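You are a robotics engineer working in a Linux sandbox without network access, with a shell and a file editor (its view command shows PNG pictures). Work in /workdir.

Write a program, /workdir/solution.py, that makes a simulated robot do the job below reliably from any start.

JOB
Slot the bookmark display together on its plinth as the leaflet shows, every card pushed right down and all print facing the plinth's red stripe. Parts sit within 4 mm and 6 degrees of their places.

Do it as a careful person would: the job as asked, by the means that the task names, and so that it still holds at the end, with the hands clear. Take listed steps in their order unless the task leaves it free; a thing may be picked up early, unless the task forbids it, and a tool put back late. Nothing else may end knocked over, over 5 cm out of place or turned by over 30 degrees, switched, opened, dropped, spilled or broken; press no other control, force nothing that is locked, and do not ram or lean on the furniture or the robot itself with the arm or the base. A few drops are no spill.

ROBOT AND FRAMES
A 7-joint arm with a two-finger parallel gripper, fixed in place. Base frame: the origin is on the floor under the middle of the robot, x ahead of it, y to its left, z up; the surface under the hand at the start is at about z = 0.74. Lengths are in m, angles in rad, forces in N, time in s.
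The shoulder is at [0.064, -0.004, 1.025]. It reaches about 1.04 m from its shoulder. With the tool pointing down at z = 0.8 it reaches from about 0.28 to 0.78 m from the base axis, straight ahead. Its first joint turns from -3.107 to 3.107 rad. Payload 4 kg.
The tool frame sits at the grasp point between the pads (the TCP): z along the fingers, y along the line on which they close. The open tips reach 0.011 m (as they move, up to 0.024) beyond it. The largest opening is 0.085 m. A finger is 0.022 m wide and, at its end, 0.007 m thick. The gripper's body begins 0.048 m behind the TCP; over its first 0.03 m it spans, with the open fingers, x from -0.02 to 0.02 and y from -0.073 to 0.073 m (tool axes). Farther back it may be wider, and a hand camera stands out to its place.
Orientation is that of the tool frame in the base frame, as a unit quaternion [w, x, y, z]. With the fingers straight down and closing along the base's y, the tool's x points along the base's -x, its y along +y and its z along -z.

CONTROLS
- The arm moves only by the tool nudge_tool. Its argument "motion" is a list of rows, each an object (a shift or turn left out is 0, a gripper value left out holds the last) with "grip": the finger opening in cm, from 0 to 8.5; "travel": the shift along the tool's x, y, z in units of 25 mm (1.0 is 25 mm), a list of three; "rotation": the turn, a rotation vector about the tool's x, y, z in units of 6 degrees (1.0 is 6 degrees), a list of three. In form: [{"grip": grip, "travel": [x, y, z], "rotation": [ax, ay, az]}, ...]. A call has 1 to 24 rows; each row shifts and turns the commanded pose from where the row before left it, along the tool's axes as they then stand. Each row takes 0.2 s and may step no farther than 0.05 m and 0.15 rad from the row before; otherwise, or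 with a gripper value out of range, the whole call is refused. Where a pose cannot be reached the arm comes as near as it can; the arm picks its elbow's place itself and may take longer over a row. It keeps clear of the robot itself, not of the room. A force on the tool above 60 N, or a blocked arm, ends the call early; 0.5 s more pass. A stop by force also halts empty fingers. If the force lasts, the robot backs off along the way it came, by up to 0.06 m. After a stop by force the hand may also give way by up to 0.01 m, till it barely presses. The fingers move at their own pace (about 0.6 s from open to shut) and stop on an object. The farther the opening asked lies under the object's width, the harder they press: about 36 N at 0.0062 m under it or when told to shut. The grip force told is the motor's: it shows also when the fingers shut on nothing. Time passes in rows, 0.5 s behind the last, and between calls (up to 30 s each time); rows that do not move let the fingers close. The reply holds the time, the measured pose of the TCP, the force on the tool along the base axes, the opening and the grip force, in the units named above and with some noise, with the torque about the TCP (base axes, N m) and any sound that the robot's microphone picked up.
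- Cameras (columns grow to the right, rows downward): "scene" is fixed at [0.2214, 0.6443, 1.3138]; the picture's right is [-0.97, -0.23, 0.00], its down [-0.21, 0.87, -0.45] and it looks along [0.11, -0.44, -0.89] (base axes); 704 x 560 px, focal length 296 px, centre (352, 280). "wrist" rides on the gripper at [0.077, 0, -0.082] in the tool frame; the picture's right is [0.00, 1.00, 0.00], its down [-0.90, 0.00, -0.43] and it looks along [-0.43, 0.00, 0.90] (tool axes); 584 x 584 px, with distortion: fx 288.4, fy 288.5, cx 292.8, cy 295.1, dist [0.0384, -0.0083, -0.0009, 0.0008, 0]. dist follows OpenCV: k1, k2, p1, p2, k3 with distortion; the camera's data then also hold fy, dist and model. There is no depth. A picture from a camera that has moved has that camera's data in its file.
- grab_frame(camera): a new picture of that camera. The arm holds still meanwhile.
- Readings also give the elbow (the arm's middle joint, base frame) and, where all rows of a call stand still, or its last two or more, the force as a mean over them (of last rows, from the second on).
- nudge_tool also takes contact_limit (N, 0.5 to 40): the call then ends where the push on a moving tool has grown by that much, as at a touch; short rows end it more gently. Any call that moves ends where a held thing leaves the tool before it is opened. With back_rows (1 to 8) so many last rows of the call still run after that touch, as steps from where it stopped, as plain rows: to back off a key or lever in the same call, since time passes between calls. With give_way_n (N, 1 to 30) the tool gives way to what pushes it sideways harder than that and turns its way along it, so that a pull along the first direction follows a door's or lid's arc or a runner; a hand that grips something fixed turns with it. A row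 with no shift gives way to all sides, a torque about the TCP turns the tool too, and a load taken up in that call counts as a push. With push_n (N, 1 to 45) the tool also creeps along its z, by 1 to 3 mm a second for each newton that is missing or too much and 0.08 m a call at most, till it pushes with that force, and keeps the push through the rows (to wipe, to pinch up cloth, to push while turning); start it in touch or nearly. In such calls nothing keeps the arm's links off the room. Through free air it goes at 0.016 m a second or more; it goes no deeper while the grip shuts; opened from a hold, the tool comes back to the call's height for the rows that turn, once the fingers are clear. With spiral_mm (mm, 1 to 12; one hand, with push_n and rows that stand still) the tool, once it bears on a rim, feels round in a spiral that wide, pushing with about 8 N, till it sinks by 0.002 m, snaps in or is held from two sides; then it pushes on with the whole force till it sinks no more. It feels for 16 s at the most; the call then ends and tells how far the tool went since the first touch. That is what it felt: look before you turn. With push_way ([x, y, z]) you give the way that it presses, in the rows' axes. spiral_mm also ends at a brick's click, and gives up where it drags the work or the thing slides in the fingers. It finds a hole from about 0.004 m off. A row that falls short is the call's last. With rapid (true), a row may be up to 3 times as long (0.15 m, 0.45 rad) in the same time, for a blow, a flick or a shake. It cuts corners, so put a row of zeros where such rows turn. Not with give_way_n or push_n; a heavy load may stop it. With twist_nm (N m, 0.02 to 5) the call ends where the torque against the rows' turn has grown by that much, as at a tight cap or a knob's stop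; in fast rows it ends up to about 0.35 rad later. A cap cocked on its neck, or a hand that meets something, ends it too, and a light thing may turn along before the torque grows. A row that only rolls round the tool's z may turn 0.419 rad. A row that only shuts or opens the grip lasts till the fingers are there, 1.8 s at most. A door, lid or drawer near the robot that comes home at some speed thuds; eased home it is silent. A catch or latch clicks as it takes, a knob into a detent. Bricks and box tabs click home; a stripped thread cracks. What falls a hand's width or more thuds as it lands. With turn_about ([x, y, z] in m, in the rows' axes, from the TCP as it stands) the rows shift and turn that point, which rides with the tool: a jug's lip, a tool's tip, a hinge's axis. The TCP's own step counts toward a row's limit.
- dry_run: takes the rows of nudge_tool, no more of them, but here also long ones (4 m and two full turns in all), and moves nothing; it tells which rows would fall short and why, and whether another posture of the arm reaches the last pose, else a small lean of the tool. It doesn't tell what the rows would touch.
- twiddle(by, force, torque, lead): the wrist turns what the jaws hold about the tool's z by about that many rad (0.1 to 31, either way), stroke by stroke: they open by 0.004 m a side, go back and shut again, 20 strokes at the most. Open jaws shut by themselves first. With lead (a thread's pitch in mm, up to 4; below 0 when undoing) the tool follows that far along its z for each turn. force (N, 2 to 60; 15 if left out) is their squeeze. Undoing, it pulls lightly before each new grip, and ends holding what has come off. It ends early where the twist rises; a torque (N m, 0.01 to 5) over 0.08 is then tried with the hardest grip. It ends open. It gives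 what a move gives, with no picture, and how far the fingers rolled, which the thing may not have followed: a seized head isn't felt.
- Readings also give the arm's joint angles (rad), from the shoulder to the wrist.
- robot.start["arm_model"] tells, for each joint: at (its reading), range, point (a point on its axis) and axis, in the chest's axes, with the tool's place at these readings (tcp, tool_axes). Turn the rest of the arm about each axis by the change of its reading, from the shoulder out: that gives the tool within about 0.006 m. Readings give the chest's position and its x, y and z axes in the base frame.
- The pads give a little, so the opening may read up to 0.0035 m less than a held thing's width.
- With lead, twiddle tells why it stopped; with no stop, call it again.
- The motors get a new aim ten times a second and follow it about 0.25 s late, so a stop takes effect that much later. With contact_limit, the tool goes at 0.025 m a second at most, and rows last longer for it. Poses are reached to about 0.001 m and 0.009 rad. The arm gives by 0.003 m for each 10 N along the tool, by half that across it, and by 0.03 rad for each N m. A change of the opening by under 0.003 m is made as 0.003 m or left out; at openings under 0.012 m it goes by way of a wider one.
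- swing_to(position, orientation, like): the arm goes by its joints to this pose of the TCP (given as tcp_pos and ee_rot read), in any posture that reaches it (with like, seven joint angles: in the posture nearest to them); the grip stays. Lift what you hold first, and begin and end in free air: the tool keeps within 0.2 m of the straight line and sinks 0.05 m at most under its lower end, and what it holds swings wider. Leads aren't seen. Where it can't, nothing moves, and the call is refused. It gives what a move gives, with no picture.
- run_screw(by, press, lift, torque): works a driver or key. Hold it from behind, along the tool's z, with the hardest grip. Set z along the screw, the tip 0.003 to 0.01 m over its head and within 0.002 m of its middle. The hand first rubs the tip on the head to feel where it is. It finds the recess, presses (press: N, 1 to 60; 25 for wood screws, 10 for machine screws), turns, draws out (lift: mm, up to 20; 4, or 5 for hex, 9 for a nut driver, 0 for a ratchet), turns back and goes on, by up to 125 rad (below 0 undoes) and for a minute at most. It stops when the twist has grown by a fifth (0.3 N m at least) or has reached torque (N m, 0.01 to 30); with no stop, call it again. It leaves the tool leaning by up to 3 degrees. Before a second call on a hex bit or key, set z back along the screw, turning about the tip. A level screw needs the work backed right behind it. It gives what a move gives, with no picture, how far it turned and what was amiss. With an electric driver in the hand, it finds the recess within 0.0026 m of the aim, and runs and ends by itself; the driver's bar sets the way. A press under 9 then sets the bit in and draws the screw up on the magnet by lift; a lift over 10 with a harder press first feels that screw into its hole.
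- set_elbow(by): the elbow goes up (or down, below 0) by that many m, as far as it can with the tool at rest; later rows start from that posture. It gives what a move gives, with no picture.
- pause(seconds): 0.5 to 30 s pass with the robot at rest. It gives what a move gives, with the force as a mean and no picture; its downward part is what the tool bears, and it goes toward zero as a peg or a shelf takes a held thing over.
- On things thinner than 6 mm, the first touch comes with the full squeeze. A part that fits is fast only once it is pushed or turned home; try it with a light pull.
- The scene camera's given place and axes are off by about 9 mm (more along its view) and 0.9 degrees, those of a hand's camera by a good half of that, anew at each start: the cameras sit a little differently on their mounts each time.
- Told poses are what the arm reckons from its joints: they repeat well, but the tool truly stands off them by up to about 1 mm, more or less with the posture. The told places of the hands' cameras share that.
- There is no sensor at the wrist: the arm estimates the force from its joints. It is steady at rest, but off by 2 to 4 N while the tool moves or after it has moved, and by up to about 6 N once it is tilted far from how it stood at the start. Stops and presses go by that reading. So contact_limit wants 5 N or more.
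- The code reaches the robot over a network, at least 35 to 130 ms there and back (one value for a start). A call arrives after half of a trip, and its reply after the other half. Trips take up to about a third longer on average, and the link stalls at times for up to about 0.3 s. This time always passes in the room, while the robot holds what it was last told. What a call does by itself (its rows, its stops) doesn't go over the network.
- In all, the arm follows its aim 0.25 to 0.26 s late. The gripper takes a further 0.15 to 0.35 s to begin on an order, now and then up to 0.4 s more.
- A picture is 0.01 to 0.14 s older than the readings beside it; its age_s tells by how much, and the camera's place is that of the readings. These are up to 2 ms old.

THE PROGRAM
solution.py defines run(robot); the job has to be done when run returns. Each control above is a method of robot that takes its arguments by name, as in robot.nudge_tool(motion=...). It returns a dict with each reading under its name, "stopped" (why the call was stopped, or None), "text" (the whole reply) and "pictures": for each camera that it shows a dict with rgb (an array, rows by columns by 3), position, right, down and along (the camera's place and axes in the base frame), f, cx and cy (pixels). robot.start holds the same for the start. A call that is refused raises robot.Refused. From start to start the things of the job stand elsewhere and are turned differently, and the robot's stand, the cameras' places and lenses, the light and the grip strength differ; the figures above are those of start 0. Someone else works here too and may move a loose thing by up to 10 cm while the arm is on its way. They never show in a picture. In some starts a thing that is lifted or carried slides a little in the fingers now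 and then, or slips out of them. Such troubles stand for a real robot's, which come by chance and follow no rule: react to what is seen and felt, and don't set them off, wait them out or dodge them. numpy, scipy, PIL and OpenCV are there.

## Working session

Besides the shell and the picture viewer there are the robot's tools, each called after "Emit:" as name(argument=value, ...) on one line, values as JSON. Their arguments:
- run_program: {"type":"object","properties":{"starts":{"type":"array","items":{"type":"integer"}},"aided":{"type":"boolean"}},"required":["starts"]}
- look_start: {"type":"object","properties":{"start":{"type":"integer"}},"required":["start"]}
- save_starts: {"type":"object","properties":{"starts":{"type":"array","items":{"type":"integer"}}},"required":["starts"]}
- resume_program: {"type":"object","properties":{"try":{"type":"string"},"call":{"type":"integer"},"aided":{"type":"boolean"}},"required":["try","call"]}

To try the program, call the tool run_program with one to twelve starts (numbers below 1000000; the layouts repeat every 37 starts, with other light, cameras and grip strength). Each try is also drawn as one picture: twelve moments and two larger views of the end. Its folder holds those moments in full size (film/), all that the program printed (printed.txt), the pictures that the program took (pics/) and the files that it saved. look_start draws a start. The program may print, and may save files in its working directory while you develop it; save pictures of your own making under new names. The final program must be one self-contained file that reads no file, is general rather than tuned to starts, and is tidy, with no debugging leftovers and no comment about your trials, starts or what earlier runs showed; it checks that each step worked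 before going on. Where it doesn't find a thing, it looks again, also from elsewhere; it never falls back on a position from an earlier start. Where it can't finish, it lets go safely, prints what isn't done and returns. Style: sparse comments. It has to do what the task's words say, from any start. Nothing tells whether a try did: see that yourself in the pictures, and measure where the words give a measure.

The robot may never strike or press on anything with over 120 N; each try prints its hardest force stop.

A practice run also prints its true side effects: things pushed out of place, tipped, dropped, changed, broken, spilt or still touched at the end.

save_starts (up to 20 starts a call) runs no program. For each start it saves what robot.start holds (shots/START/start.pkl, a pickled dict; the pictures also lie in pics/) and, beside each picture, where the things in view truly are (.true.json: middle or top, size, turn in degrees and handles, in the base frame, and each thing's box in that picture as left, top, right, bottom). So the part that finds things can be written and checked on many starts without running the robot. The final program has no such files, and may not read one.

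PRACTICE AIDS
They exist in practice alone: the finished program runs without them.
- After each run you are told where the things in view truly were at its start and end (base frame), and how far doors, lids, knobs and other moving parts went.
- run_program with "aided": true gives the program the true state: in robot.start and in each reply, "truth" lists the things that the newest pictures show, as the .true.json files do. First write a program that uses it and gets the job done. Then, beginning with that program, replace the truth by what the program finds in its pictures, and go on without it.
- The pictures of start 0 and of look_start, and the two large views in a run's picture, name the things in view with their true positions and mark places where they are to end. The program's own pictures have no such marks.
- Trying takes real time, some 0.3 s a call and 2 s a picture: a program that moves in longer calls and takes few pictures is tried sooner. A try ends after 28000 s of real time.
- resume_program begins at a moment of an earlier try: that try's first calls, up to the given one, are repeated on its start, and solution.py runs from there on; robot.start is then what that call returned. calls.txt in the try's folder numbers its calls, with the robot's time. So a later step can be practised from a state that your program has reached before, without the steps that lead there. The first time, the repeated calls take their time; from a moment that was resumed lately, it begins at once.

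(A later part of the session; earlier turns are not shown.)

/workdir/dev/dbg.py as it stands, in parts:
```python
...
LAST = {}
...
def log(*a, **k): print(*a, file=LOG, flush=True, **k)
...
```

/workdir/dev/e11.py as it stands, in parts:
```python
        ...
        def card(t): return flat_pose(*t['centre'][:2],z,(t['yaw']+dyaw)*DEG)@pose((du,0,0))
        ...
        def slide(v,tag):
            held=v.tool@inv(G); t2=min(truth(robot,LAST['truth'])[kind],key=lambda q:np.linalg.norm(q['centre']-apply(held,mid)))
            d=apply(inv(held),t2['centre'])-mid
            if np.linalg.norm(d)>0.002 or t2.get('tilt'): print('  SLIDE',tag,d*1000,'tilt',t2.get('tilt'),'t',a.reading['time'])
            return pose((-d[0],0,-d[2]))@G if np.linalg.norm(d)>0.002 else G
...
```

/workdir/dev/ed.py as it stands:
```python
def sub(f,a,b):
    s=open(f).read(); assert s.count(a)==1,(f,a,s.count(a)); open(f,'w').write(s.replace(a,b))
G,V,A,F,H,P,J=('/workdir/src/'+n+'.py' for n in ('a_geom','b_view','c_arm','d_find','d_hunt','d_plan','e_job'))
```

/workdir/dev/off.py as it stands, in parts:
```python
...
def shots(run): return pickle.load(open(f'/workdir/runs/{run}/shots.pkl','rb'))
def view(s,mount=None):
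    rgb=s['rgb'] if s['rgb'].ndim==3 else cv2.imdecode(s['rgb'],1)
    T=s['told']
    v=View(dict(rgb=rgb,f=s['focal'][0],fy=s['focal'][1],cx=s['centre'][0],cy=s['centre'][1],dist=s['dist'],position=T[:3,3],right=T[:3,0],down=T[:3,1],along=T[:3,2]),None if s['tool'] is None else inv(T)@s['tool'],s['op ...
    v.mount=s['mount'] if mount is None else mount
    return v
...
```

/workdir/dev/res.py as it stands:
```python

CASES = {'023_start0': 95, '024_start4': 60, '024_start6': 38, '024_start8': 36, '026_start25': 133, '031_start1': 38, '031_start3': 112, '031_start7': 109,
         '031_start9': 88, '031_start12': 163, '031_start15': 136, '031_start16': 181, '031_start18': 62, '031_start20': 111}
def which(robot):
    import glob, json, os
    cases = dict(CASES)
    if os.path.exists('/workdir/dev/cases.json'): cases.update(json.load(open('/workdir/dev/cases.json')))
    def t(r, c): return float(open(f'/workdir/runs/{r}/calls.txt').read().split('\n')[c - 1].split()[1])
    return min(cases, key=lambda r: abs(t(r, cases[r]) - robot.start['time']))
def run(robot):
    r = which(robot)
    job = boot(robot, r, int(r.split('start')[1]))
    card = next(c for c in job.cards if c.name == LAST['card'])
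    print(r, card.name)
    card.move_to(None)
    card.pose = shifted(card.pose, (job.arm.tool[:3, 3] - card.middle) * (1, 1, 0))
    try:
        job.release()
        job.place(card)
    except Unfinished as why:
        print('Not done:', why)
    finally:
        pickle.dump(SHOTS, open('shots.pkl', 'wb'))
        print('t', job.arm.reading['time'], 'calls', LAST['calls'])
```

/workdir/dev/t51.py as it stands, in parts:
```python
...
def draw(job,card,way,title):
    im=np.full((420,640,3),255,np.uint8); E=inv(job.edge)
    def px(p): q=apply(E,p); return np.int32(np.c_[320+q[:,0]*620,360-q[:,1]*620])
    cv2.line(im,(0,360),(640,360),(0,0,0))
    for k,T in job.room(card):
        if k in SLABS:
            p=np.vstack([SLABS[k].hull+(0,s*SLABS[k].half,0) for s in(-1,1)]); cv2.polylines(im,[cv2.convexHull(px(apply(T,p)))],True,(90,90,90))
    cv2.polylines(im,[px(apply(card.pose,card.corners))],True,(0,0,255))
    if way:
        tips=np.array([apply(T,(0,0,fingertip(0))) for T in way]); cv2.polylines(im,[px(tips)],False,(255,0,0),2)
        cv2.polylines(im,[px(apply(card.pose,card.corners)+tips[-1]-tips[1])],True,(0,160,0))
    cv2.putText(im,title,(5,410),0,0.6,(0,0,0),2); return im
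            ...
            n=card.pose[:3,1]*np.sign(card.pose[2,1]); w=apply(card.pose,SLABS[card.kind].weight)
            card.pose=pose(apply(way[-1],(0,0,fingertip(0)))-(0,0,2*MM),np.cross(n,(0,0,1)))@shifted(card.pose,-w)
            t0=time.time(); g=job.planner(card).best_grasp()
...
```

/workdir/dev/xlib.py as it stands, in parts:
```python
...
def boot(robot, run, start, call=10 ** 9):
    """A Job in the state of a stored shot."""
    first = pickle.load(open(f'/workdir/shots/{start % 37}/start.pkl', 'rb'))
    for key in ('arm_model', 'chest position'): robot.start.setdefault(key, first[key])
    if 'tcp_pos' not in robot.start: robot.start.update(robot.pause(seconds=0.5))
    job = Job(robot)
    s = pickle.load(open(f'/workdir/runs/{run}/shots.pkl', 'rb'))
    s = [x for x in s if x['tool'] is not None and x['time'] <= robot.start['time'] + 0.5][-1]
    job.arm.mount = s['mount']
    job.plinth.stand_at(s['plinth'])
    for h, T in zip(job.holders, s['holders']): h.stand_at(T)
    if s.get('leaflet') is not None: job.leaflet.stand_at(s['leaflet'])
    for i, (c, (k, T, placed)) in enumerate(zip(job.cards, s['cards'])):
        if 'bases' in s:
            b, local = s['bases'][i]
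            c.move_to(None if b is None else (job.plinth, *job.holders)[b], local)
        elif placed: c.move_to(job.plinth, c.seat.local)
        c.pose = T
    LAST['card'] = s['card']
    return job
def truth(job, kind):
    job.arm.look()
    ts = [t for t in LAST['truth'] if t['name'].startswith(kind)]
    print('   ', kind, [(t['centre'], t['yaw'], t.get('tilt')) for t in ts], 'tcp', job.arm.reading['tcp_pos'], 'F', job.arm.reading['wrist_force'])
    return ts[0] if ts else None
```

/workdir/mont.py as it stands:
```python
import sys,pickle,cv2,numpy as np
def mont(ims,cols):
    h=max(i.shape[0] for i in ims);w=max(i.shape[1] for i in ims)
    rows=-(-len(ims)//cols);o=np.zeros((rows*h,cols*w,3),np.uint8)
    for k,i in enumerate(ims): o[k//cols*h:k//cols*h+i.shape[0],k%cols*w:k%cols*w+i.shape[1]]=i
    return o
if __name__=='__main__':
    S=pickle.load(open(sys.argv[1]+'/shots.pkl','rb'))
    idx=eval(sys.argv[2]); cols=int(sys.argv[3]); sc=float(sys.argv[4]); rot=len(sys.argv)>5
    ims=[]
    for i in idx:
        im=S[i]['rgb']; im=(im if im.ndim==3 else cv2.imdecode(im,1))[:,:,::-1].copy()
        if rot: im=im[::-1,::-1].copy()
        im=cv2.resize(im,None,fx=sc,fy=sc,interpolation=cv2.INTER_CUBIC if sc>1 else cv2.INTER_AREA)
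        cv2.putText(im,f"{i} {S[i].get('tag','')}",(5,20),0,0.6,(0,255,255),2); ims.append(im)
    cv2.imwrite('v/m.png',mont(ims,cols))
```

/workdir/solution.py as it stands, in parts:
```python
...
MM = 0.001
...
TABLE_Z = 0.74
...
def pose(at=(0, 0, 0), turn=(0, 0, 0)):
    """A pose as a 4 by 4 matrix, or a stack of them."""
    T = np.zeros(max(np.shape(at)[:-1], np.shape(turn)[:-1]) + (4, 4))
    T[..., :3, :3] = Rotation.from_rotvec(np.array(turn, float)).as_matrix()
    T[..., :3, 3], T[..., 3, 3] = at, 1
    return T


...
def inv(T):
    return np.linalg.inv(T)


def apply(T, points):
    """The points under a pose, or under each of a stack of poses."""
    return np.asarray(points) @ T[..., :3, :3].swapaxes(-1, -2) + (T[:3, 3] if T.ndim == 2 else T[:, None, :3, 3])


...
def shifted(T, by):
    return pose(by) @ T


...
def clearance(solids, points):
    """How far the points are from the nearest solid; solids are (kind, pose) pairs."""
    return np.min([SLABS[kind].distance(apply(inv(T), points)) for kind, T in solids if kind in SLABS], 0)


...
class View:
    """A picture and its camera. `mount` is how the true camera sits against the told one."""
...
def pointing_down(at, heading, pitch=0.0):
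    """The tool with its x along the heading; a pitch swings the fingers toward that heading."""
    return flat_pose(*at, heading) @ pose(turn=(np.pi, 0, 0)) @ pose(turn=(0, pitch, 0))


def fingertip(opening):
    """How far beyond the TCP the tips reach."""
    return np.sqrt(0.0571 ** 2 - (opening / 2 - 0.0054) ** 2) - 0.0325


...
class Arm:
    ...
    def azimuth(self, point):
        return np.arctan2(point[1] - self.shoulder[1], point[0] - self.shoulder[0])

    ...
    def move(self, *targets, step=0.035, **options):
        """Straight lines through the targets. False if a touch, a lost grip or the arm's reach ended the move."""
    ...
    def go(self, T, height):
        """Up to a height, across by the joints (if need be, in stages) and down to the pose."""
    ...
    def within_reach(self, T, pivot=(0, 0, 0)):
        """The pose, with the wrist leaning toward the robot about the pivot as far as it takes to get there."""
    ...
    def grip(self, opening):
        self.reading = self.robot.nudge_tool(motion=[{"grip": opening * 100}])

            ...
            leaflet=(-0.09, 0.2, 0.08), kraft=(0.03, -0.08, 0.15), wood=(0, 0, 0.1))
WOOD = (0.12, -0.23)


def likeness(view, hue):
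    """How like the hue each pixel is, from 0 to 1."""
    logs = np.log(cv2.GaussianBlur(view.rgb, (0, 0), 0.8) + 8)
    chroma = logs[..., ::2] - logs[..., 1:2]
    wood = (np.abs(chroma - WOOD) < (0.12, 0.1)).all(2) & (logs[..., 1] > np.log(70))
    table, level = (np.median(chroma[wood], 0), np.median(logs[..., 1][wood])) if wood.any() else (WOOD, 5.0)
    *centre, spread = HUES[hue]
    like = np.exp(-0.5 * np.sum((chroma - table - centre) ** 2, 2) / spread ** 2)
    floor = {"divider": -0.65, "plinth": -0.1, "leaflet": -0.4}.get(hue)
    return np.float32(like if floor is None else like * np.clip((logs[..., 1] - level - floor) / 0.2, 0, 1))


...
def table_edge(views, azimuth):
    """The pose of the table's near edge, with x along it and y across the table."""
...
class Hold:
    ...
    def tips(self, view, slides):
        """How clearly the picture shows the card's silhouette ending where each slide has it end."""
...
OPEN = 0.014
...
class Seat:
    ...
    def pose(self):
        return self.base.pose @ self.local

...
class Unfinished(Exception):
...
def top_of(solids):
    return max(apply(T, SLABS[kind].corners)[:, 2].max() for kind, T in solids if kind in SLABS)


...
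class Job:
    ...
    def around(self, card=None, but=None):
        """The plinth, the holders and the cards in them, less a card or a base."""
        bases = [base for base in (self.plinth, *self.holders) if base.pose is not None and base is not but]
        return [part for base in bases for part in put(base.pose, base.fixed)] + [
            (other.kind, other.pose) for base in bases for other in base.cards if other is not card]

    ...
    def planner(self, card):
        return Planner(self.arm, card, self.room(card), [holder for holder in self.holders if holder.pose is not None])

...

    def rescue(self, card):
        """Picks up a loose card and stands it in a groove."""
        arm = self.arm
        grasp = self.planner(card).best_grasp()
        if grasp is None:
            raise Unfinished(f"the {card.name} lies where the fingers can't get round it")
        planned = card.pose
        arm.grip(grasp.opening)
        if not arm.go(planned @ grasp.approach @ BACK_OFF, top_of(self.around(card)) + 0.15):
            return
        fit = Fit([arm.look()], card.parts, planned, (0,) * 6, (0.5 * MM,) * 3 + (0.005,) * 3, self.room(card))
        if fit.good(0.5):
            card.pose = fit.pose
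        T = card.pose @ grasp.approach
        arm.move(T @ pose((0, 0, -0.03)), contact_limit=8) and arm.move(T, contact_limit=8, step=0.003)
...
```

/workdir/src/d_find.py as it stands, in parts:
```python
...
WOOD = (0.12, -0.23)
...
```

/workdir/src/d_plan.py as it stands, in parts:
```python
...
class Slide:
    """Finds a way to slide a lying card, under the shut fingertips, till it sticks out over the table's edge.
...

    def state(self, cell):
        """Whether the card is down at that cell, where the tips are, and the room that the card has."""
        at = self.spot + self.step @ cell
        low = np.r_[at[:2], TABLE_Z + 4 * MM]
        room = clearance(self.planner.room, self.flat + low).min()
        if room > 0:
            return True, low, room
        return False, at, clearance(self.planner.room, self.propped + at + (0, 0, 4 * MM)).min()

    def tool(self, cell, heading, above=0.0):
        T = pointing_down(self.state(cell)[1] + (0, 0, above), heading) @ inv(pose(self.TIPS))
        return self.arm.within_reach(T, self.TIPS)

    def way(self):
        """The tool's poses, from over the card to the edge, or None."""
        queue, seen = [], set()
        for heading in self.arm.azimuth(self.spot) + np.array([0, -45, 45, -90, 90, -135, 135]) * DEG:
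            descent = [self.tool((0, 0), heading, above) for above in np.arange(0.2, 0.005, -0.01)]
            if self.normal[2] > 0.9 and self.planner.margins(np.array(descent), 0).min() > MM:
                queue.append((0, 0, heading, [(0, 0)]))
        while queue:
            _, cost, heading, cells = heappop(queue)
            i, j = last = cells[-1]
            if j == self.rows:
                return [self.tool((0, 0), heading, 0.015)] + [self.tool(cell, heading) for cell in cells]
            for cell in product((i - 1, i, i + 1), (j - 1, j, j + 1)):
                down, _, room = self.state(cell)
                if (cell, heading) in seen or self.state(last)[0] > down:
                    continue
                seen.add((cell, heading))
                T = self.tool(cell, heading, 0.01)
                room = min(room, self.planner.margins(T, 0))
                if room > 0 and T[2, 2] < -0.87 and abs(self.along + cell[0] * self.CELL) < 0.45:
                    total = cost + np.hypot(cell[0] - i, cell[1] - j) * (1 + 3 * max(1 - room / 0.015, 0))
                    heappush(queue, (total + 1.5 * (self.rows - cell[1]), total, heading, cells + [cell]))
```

View /workdir/v/m.png

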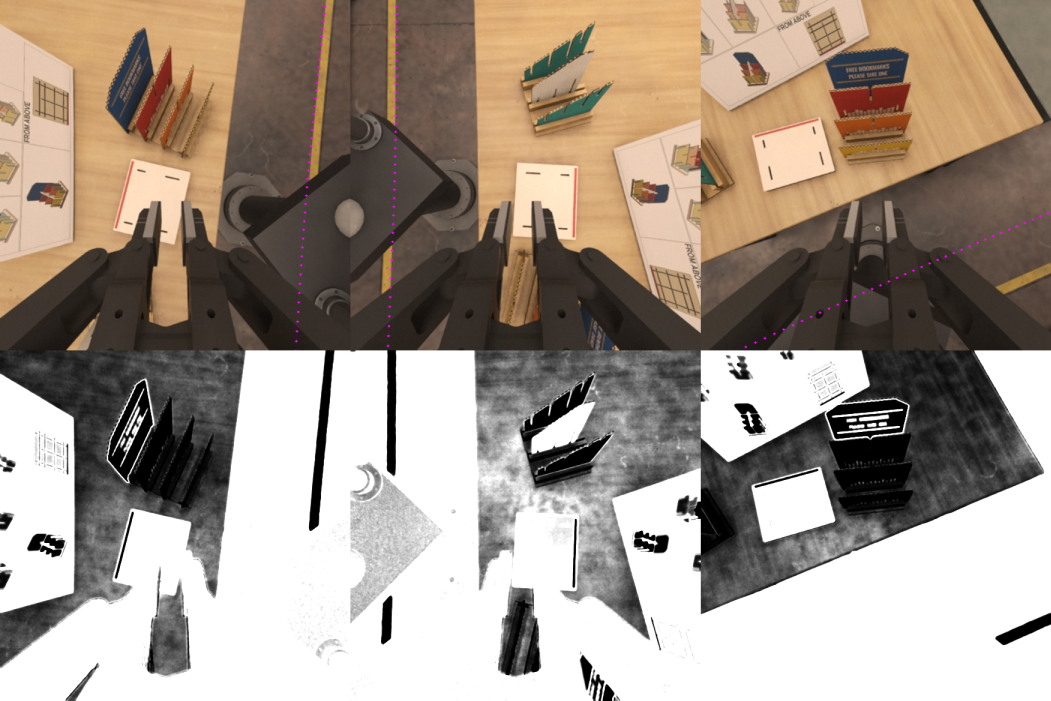

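```bash
cd /workdir; cat > /tmp/t.py <<'EOF'
exec(open('/workdir/dev/off.py').read())
def refs(rgb):
    logs = np.log(cv2.GaussianBlur(rgb, (0, 0), 0.8) + 8)[::3,::3]
    chroma = logs[..., ::2] - logs[..., 1:2]
    wood = (np.abs(chroma - WOOD) < (0.12, 0.1)).all(2) & (logs[..., 1] > np.log(70))
    old=np.r_[np.median(chroma[wood],0),np.median(logs[...,1][wood])] if wood.any() else np.zeros(3)
    bright = logs[..., 1] > np.log(70)
    wood = bright & (np.abs(chroma[..., 1] - np.percentile(chroma[bright, 1], 25)) < 0.08)
    return old,np.r_[np.median(chroma[wood],0),np.median(logs[...,1][wood])]
for r in sorted(glob.glob('runs/052_*'))+sorted(glob.glob('runs/049_*')):
    S=shots(r.split('/')[-1]); R=np.array([refs(view(s).rgb) for s in S if s['tool'] is not None and not s['tag'].startswith(('watch','grab','rescue'))])
    sc=refs(view(S[0]).rgb); m=np.median(R[:,1],0)
    print(r[5:],'old',np.median(R[:,0],0),'new',m,'dev',np.abs(R[:,1]-m).max(0),'olddev',np.abs(R[:,0]-m).max(0)[:2],'scene',sc[0],sc[1])
EOF
python /tmp/t.py
```

```text
052_start1 old [ 0.18 -0.26  5.01] new [ 0.18 -0.26  5.01] dev [0.01 0.01 0.12] olddev [0.01 0.01] scene [ 0.09 -0.2   5.07] [ 0.09 -0.2   5.07]
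052_start10 old [ 0.1  -0.21  5.05] new [ 0.1  -0.21  5.06] dev [0.01 0.02 0.13] olddev [0.01 0.02] scene [ 0.14 -0.23  5.04] [ 0.14 -0.23  5.04]
052_start11 old [ 0.08 -0.22  5.07] new [ 0.09 -0.22  5.07] dev [0.01 0.01 0.09] olddev [0.01 0.01] scene [ 0.12 -0.22  4.93] [ 0.12 -0.22  4.93]
052_start13 old [ 0.19 -0.31  4.99] new [ 0.19 -0.32  4.99] dev [0.01 0.01 0.08] olddev [0.02 0.03] scene [ 0.15 -0.28  4.96] [ 0.15 -0.29  4.96]
052_start14 old [ 0.12 -0.2   4.95] new [ 0.12 -0.2   4.96] dev [0.   0.01 0.12] olddev [0.   0.01] scene [ 0.13 -0.19  4.79] [ 0.13 -0.19  4.79]
052_start17 old [ 0.12 -0.22  5.05] new [ 0.12 -0.22  5.05] dev [0.01 0.01 0.12] olddev [0.01 0.01] scene [ 0.01 -0.22  4.8 ] [-0.03 -0.16  5.03]
052_start2 old [ 0.11 -0.2   4.96] new [ 0.11 -0.2   4.96] dev [0.01 0.02 0.11] olddev [0.01 0.02] scene [ 0.16 -0.24  4.95] [ 0.16 -0.24  4.95]
052_start29 old [ 0.13 -0.29  5.06] new [ 0.14 -0.29  5.06] dev [0.01 0.01 0.06] olddev [0.01 0.02] scene [ 0.11 -0.26  5.02] [ 0.12 -0.25  5.02]
052_start30 old [ 0.18 -0.31  4.94] new [ 0.19 -0.32  4.94] dev [0.01 0.01 0.1 ] olddev [0.01 0.02] scene [ 0.16 -0.28  4.97] [ 0.17 -0.28  4.97]
052_start31 old [ 0.19 -0.16  5.06] new [ 0.23 -0.35  5.13] dev [0.01 0.01 0.09] olddev [0.09 0.21] scene [ 0.12 -0.27  5.11] [ 0.13 -0.28  5.11]
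052_start32 old [ 0.11 -0.17  5.13] new [ 0.11 -0.17  5.13] dev [0.01 0.01 0.07] olddev [0.01 0.01] scene [ 0.1  -0.19  5.06] [ 0.09 -0.17  5.07]
052_start5 old [ 0.11 -0.28  5.16] new [ 0.11 -0.28  5.16] dev [0.01 0.02 0.11] olddev [0.02 0.02] scene [ 0.1  -0.25  5.06] [ 0.1  -0.24  5.06]
049_start0 old [ 0.13 -0.23  5.01] new [ 0.13 -0.23  5.01] dev [0.01 0.01 0.09] olddev [0.01 0.01] scene [ 0.1  -0.19  4.93] [ 0.1  -0.18  4.95]
049_start19 old [ 0.1  -0.21  5.04] new [ 0.1  -0.21  5.04] dev [0.01 0.01 0.09] olddev [0.01 0.01] scene [ 0.08 -0.2   5.18] [ 0.07 -0.19  5.19]
049_start21 old [ 0.12 -0.19  4.99] new [ 0.12 -0.19  4.99] dev [0.01 0.01 0.11] olddev [0.01 0.01] scene [ 0.1  -0.21  5.  ] [ 0.1  -0.2   5.01]
049_start22 old [ 0.18 -0.29  4.95] new [ 0.18 -0.29  4.95] dev [0.01 0.02 0.11] olddev [0.01 0.01] scene [ 0.15 -0.29  4.96] [ 0.15 -0.29  4.95]
049_start23 old [ 0.12 -0.26  4.99] new [ 0.12 -0.27  4.99] dev [0.01 0.02 0.14] olddev [0.01 0.02] scene [ 0.06 -0.2   4.85] [ 0.06 -0.2   4.85]
049_start24 old [ 0.13 -0.27  5.05] new [ 0.13 -0.28  5.05] dev [0.01 0.03 0.09] olddev [0.01 0.01] scene [ 0.12 -0.25  5.07] [ 0.11 -0.24  5.08]
049_start26 old [ 0.19 -0.25  5.13] new [ 0.19 -0.25  5.13] dev [0.01 0.01 0.11] olddev [0.01 0.01] scene [ 0.1  -0.21  5.11] [ 0.1  -0.2   5.12]
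049_start27 old [ 0.05 -0.15  5.11] new [ 0.05 -0.13  5.11] dev [0.01 0.02 0.21] olddev [0.01 0.04] scene [ 0.06 -0.17  5.12] [ 0.06 -0.16  5.13]
049_start28 old [ 0.16 -0.27  4.93] new [ 0.16 -0.28  4.93] dev [0.01 0.01 0.12] olddev [0.01 0.02] scene [ 0.11 -0.23  5.01] [ 0.11 -0.23  5.01]
049_start4 old [ 0.13 -0.24  5.25] new [ 0.13 -0.24  5.26] dev [0.01 0.02 0.08] olddev [0.   0.02] scene [ 0.1  -0.21  5.2 ] [ 0.1  -0.21  5.2 ]
049_start6 old [ 0.13 -0.26  5.07] new [ 0.13 -0.26  5.07] dev [0.01 0.01 0.12] olddev [0.01 0.01] scene [ 0.11 -0.24  5.06] [ 0.1  -0.23  5.06]
049_start8 old [ 0.12 -0.25  5.  ] new [ 0.12 -0.25  4.99] dev [0.01 0.01 0.1 ] olddev [0.01 0.01] scene [ 0.13 -0.25  5.07] [ 0.13 -0.25  5.07]
```

```bash
cd /workdir; cat > /tmp/e.py <<'EOF'
exec(open('/workdir/dev/ed.py').read())
sub(F,'''WOOD = (0.12, -0.23)
''','')
sub(F,'''    """How like the hue each pixel is, from 0 to 1."""''','''    """How like the hue each pixel is, from 0 to 1. The table is the yellowest large area in view."""''')
sub(F,'''    wood = (np.abs(chroma - WOOD) < (0.12, 0.1)).all(2) & (logs[..., 1] > np.log(70))
    table, level = (np.median(chroma[wood], 0), np.median(logs[..., 1][wood])) if wood.any() else (WOOD, 5.0)
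''','''    bright = logs[..., 1] >= min(np.log(70), np.median(logs[..., 1]))
    wood = bright & (np.abs(chroma[..., 1] - np.percentile(chroma[bright, 1], 25)) < 0.08)
    table, level = np.median(chroma[wood], 0), np.median(logs[..., 1][wood])
''')
sub(P,'''    def state(self, cell):
        """Whether the card is down at that cell, where the tips are, and the room that the card has."""
        at = self.spot + self.step @ cell
        low = np.r_[at[:2], TABLE_Z + 4 * MM]
        room = clearance(self.planner.room, self.flat + low).min()
        if room > 0:
            return True, low, room
        return False, at, clearance(self.planner.room, self.propped + at + (0, 0, 4 * MM)).min()

    def tool(self, cell, heading, above=0.0):
        T = pointing_down(self.state(cell)[1] + (0, 0, above), heading) @ inv(pose(self.TIPS))
        return self.arm.within_reach(T, self.TIPS)
''','''    def state(self, cell):
        """Whether the card is down at that cell, and the room that it has there."""
        at = self.spot + self.step @ cell
        room = clearance(self.planner.room, self.flat + (*at[:2], TABLE_Z + 4 * MM)).min()
        return (True, room) if room > 0 else (False, clearance(self.planner.room, self.propped + at + (0, 0, 4 * MM)).min())

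    def tool(self, cell, heading, above=0.0):
        T = pointing_down(self.spot + self.step @ cell + (0, 0, above), heading) @ inv(pose(self.TIPS))
        return self.arm.within_reach(T, self.TIPS)
''')
sub(P,'''        """The tool's poses, from over the card to the edge, or None."""''','''        """The tool's poses from the card to the edge, or None."""''')
sub(P,'''            if j == self.rows:
                return [self.tool((0, 0), heading, 0.015)] + [self.tool(cell, heading) for cell in cells]
            for cell in product((i - 1, i, i + 1), (j - 1, j, j + 1)):
                down, _, room = self.state(cell)
''','''            if j == self.rows and len(cells) > 7:
                return [self.tool(cell, heading) for cell in cells]
            for cell in product((i - 1, i, i + 1), (j - 1, j, min(j + 1, self.rows))):
                down, room = self.state(cell)
''')
sub(P,'''                T = self.tool(cell, heading, 0.01)
''','''                T = self.tool(cell, heading, 0.014 + (TABLE_Z - self.spot[2] if down else 0))
''')
sub(P,'< 0.45:','< 0.5:')
sub(J,'''        if grasp is None:
            raise Unfinished(f"the {card.name} lies where the fingers can't get round it")
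''','''        if grasp is None:
            return self.slide(card)
''')
sub(J,'''    def rescue(self, card):''','''    def slide(self, card):
        """Slides a card that lies flat part way over the table's edge."""
        arm, way = self.arm, Slide(self.planner(card)).way()
        if way is None:
            raise Unfinished(f"the {card.name} lies where the fingers can't get round it")
        arm.grip(0)
        if arm.go(shifted(way[0], (0, 0, 0.02)), top_of(self.around(card)) + 0.1):
            arm.move(way[0], contact_limit=6, step=0.004)
            arm.move(*way[1:], step=0.004, push_n=7)
            arm.aim = arm.tool
            card.pose = shifted(card.pose, (arm.tool - way[0])[:3, 3])
            arm.move(shifted(arm.aim, (0, 0, 0.03)))
        arm.grip(OPEN)

    def rescue(self, card):''')
sub('/workdir/dev/dbg.py',"'shove'","'slide'")
sub('/workdir/dev/xlib.py',"    LAST['card'] = s['card']\n","""    LAST['card'] = s['card']
    def view(x):
        T = x['told']
        v = View(dict(rgb=cv2.imdecode(x['rgb'], 1), f=x['focal'][0], fy=x['focal'][1], cx=x['centre'][0], cy=x['centre'][1], dist=x['dist'], position=T[:3, 3], right=T[:3, 0], down=T[:3, 1], along=T[:3, 2]), inv(T) @ x['tool'], x['opening'])
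        v.mount = s['mount']; return v
    S = pickle.load(open(f'/workdir/runs/{run}/shots.pkl', 'rb'))
    job.edge = table_edge([view(x) for x in S if x['tag'].startswith('crossview')][:2], job.arm.azimuth(job.plinth.pose[:3, 3]))
""")
sub('/workdir/dev/t51.py','tips[-1]-tips[1]','tips[-1]-tips[0]')
sub('/workdir/dev/t51.py',"card.pose=pose(apply(way[-1],(0,0,fingertip(0)))-(0,0,2*MM),","card.pose=pose(np.r_[apply(way[-1],(0,0,fingertip(0)))[:2],0.742],")
EOF
python /tmp/e.py; python dev/t51.py 049_start0 049_start8 052_start2 052_start5 052_start13
echo '{"049_start0": 38, "049_start8": 85, "052_start2": 138, "052_start5": 208, "052_start13": 182, "052_start10": 110, "049_start21": 81}' > dev/cases.json
sed -i "s/^CASES = .*/CASES = {/; s/^         '031_start9.*/}/" dev/res.py; ./mk dev/xlib.py dev/res.py; python -c "import ast;ast.parse(open('solution.py').read())"
```

```text
049_start0 side card 1 30 3s 0.0
   grasp (np.float64(5.7), np.float64(-42.0), array([ 0.5 ,  0.93, -0.  ,  2.2 , -1.34,  0.84,  1.56])) 4s
049_start8 yellow tier 61 1s 12.000000000000018
   grasp (np.float64(3.2), np.float64(33.0), array([-0.59,  1.07, -0.  ,  1.86, -1.36,  1.03,  1.32])) 6s
052_start2 red tier 10 0s 0.0
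   grasp (np.float64(2.9), np.float64(-33.0), array([ 1.45,  1.12, -0.42,  2.19,  1.2 ,  1.29, -1.87])) 4s
052_start5 divider 48 1s 6.000000000000086
   grasp (np.float64(2.6), np.float64(33.0), array([ 1.7 ,  1.37, -0.9 ,  1.54,  1.72,  1.83,  1.97])) 3s
052_start13 header 49 3s 19.499999999999996
   grasp (np.float64(2.9), np.float64(-33.0), array([ 1.99,  1.51, -0.79,  0.73,  1.69,  1.77, -0.69])) 5s
```

Emit:
resume_program(try="052_start2", call=138, aided=true)

```text
start 2: the program ran to its end; ended at 533 s after 105 calls; force stops 0; side effects: none; picture: runs/053_start2/film.png
truly, at the start (base frame, m): display plinth middle [0.381, 0.47, 0.746], turned 102.0 degrees; yellow tier card middle [0.461, 0.172, 0.781], turned -47.0 degrees; orange tier card middle [0.496, 0.205, 0.793], turned -47.0 degrees; red tier card middle [0.531, 0.238, 0.804], turned -47.0 degrees; header card middle [0.566, 0.27, 0.818], turned -47.0 degrees; side card middle [0.222, 0.537, 0.809], turned -35.0 degrees; side card middle [0.133, 0.6, 0.809], turned -35.0 degrees; divider card middle [0.172, 0.56, 0.813], turned -35.0 degrees; grooved card holder middle [0.178, 0.568, 0.753], turned 55.0 degrees
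truly, at the end (base frame, m): display plinth middle [0.38, 0.47, 0.746], turned 101.0 degrees; yellow tier card middle [0.428, 0.479, 0.787], turned 101.0 degrees; orange tier card middle [0.389, 0.472, 0.799], turned 101.0 degrees; red tier card middle [0.352, 0.465, 0.81], turned 101.0 degrees; header card middle [0.566, 0.27, 0.818], turned -47.0 degrees; side card middle [0.368, 0.531, 0.804], turned 101.0 degrees; side card middle [0.392, 0.41, 0.804], turned 101.0 degrees; divider card middle [0.171, 0.561, 0.813], turned -34.0 degrees; bookmark display leaflet middle [0.661, 0.555, 0.873], turned -39.0 degrees; grooved card holder middle [0.514, 0.221, 0.753], turned -47.0 degrees; grooved card holder middle [0.176, 0.569, 0.753], turned 56.0 degrees
052_start2 red tier
  seek red tier calls 2-22 63s base None true[ 0.4 -0.3 -0.2] yaw 0.3 tilt 93/93
  plan none 2s
  slide red tier calls 22-30 33s base None 
  rescue red tier calls 22-30 33s base None 
  seek red tier calls 30-45 39s base None true[ 0.  -0.5 -0.5] yaw -0.5 tilt 90/90
  plan cost 3.0 open 0.026 pitch -33 at [ 29.8   8.5 114.4] 4s
  refused swing_to ['rescue', 'place'] it found no way there; nothing moved
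  refused swing_to ['rescue', 'place'] it found no way there; nothing moved
  refused swing_to ['stand', 'rescue'] it found no way there; nothing moved
  feel red tier
  stand red tier calls 58-78 39s base 1 
  rescue red tier calls 45-78 90s base 1 
t 532.9 calls 102
```

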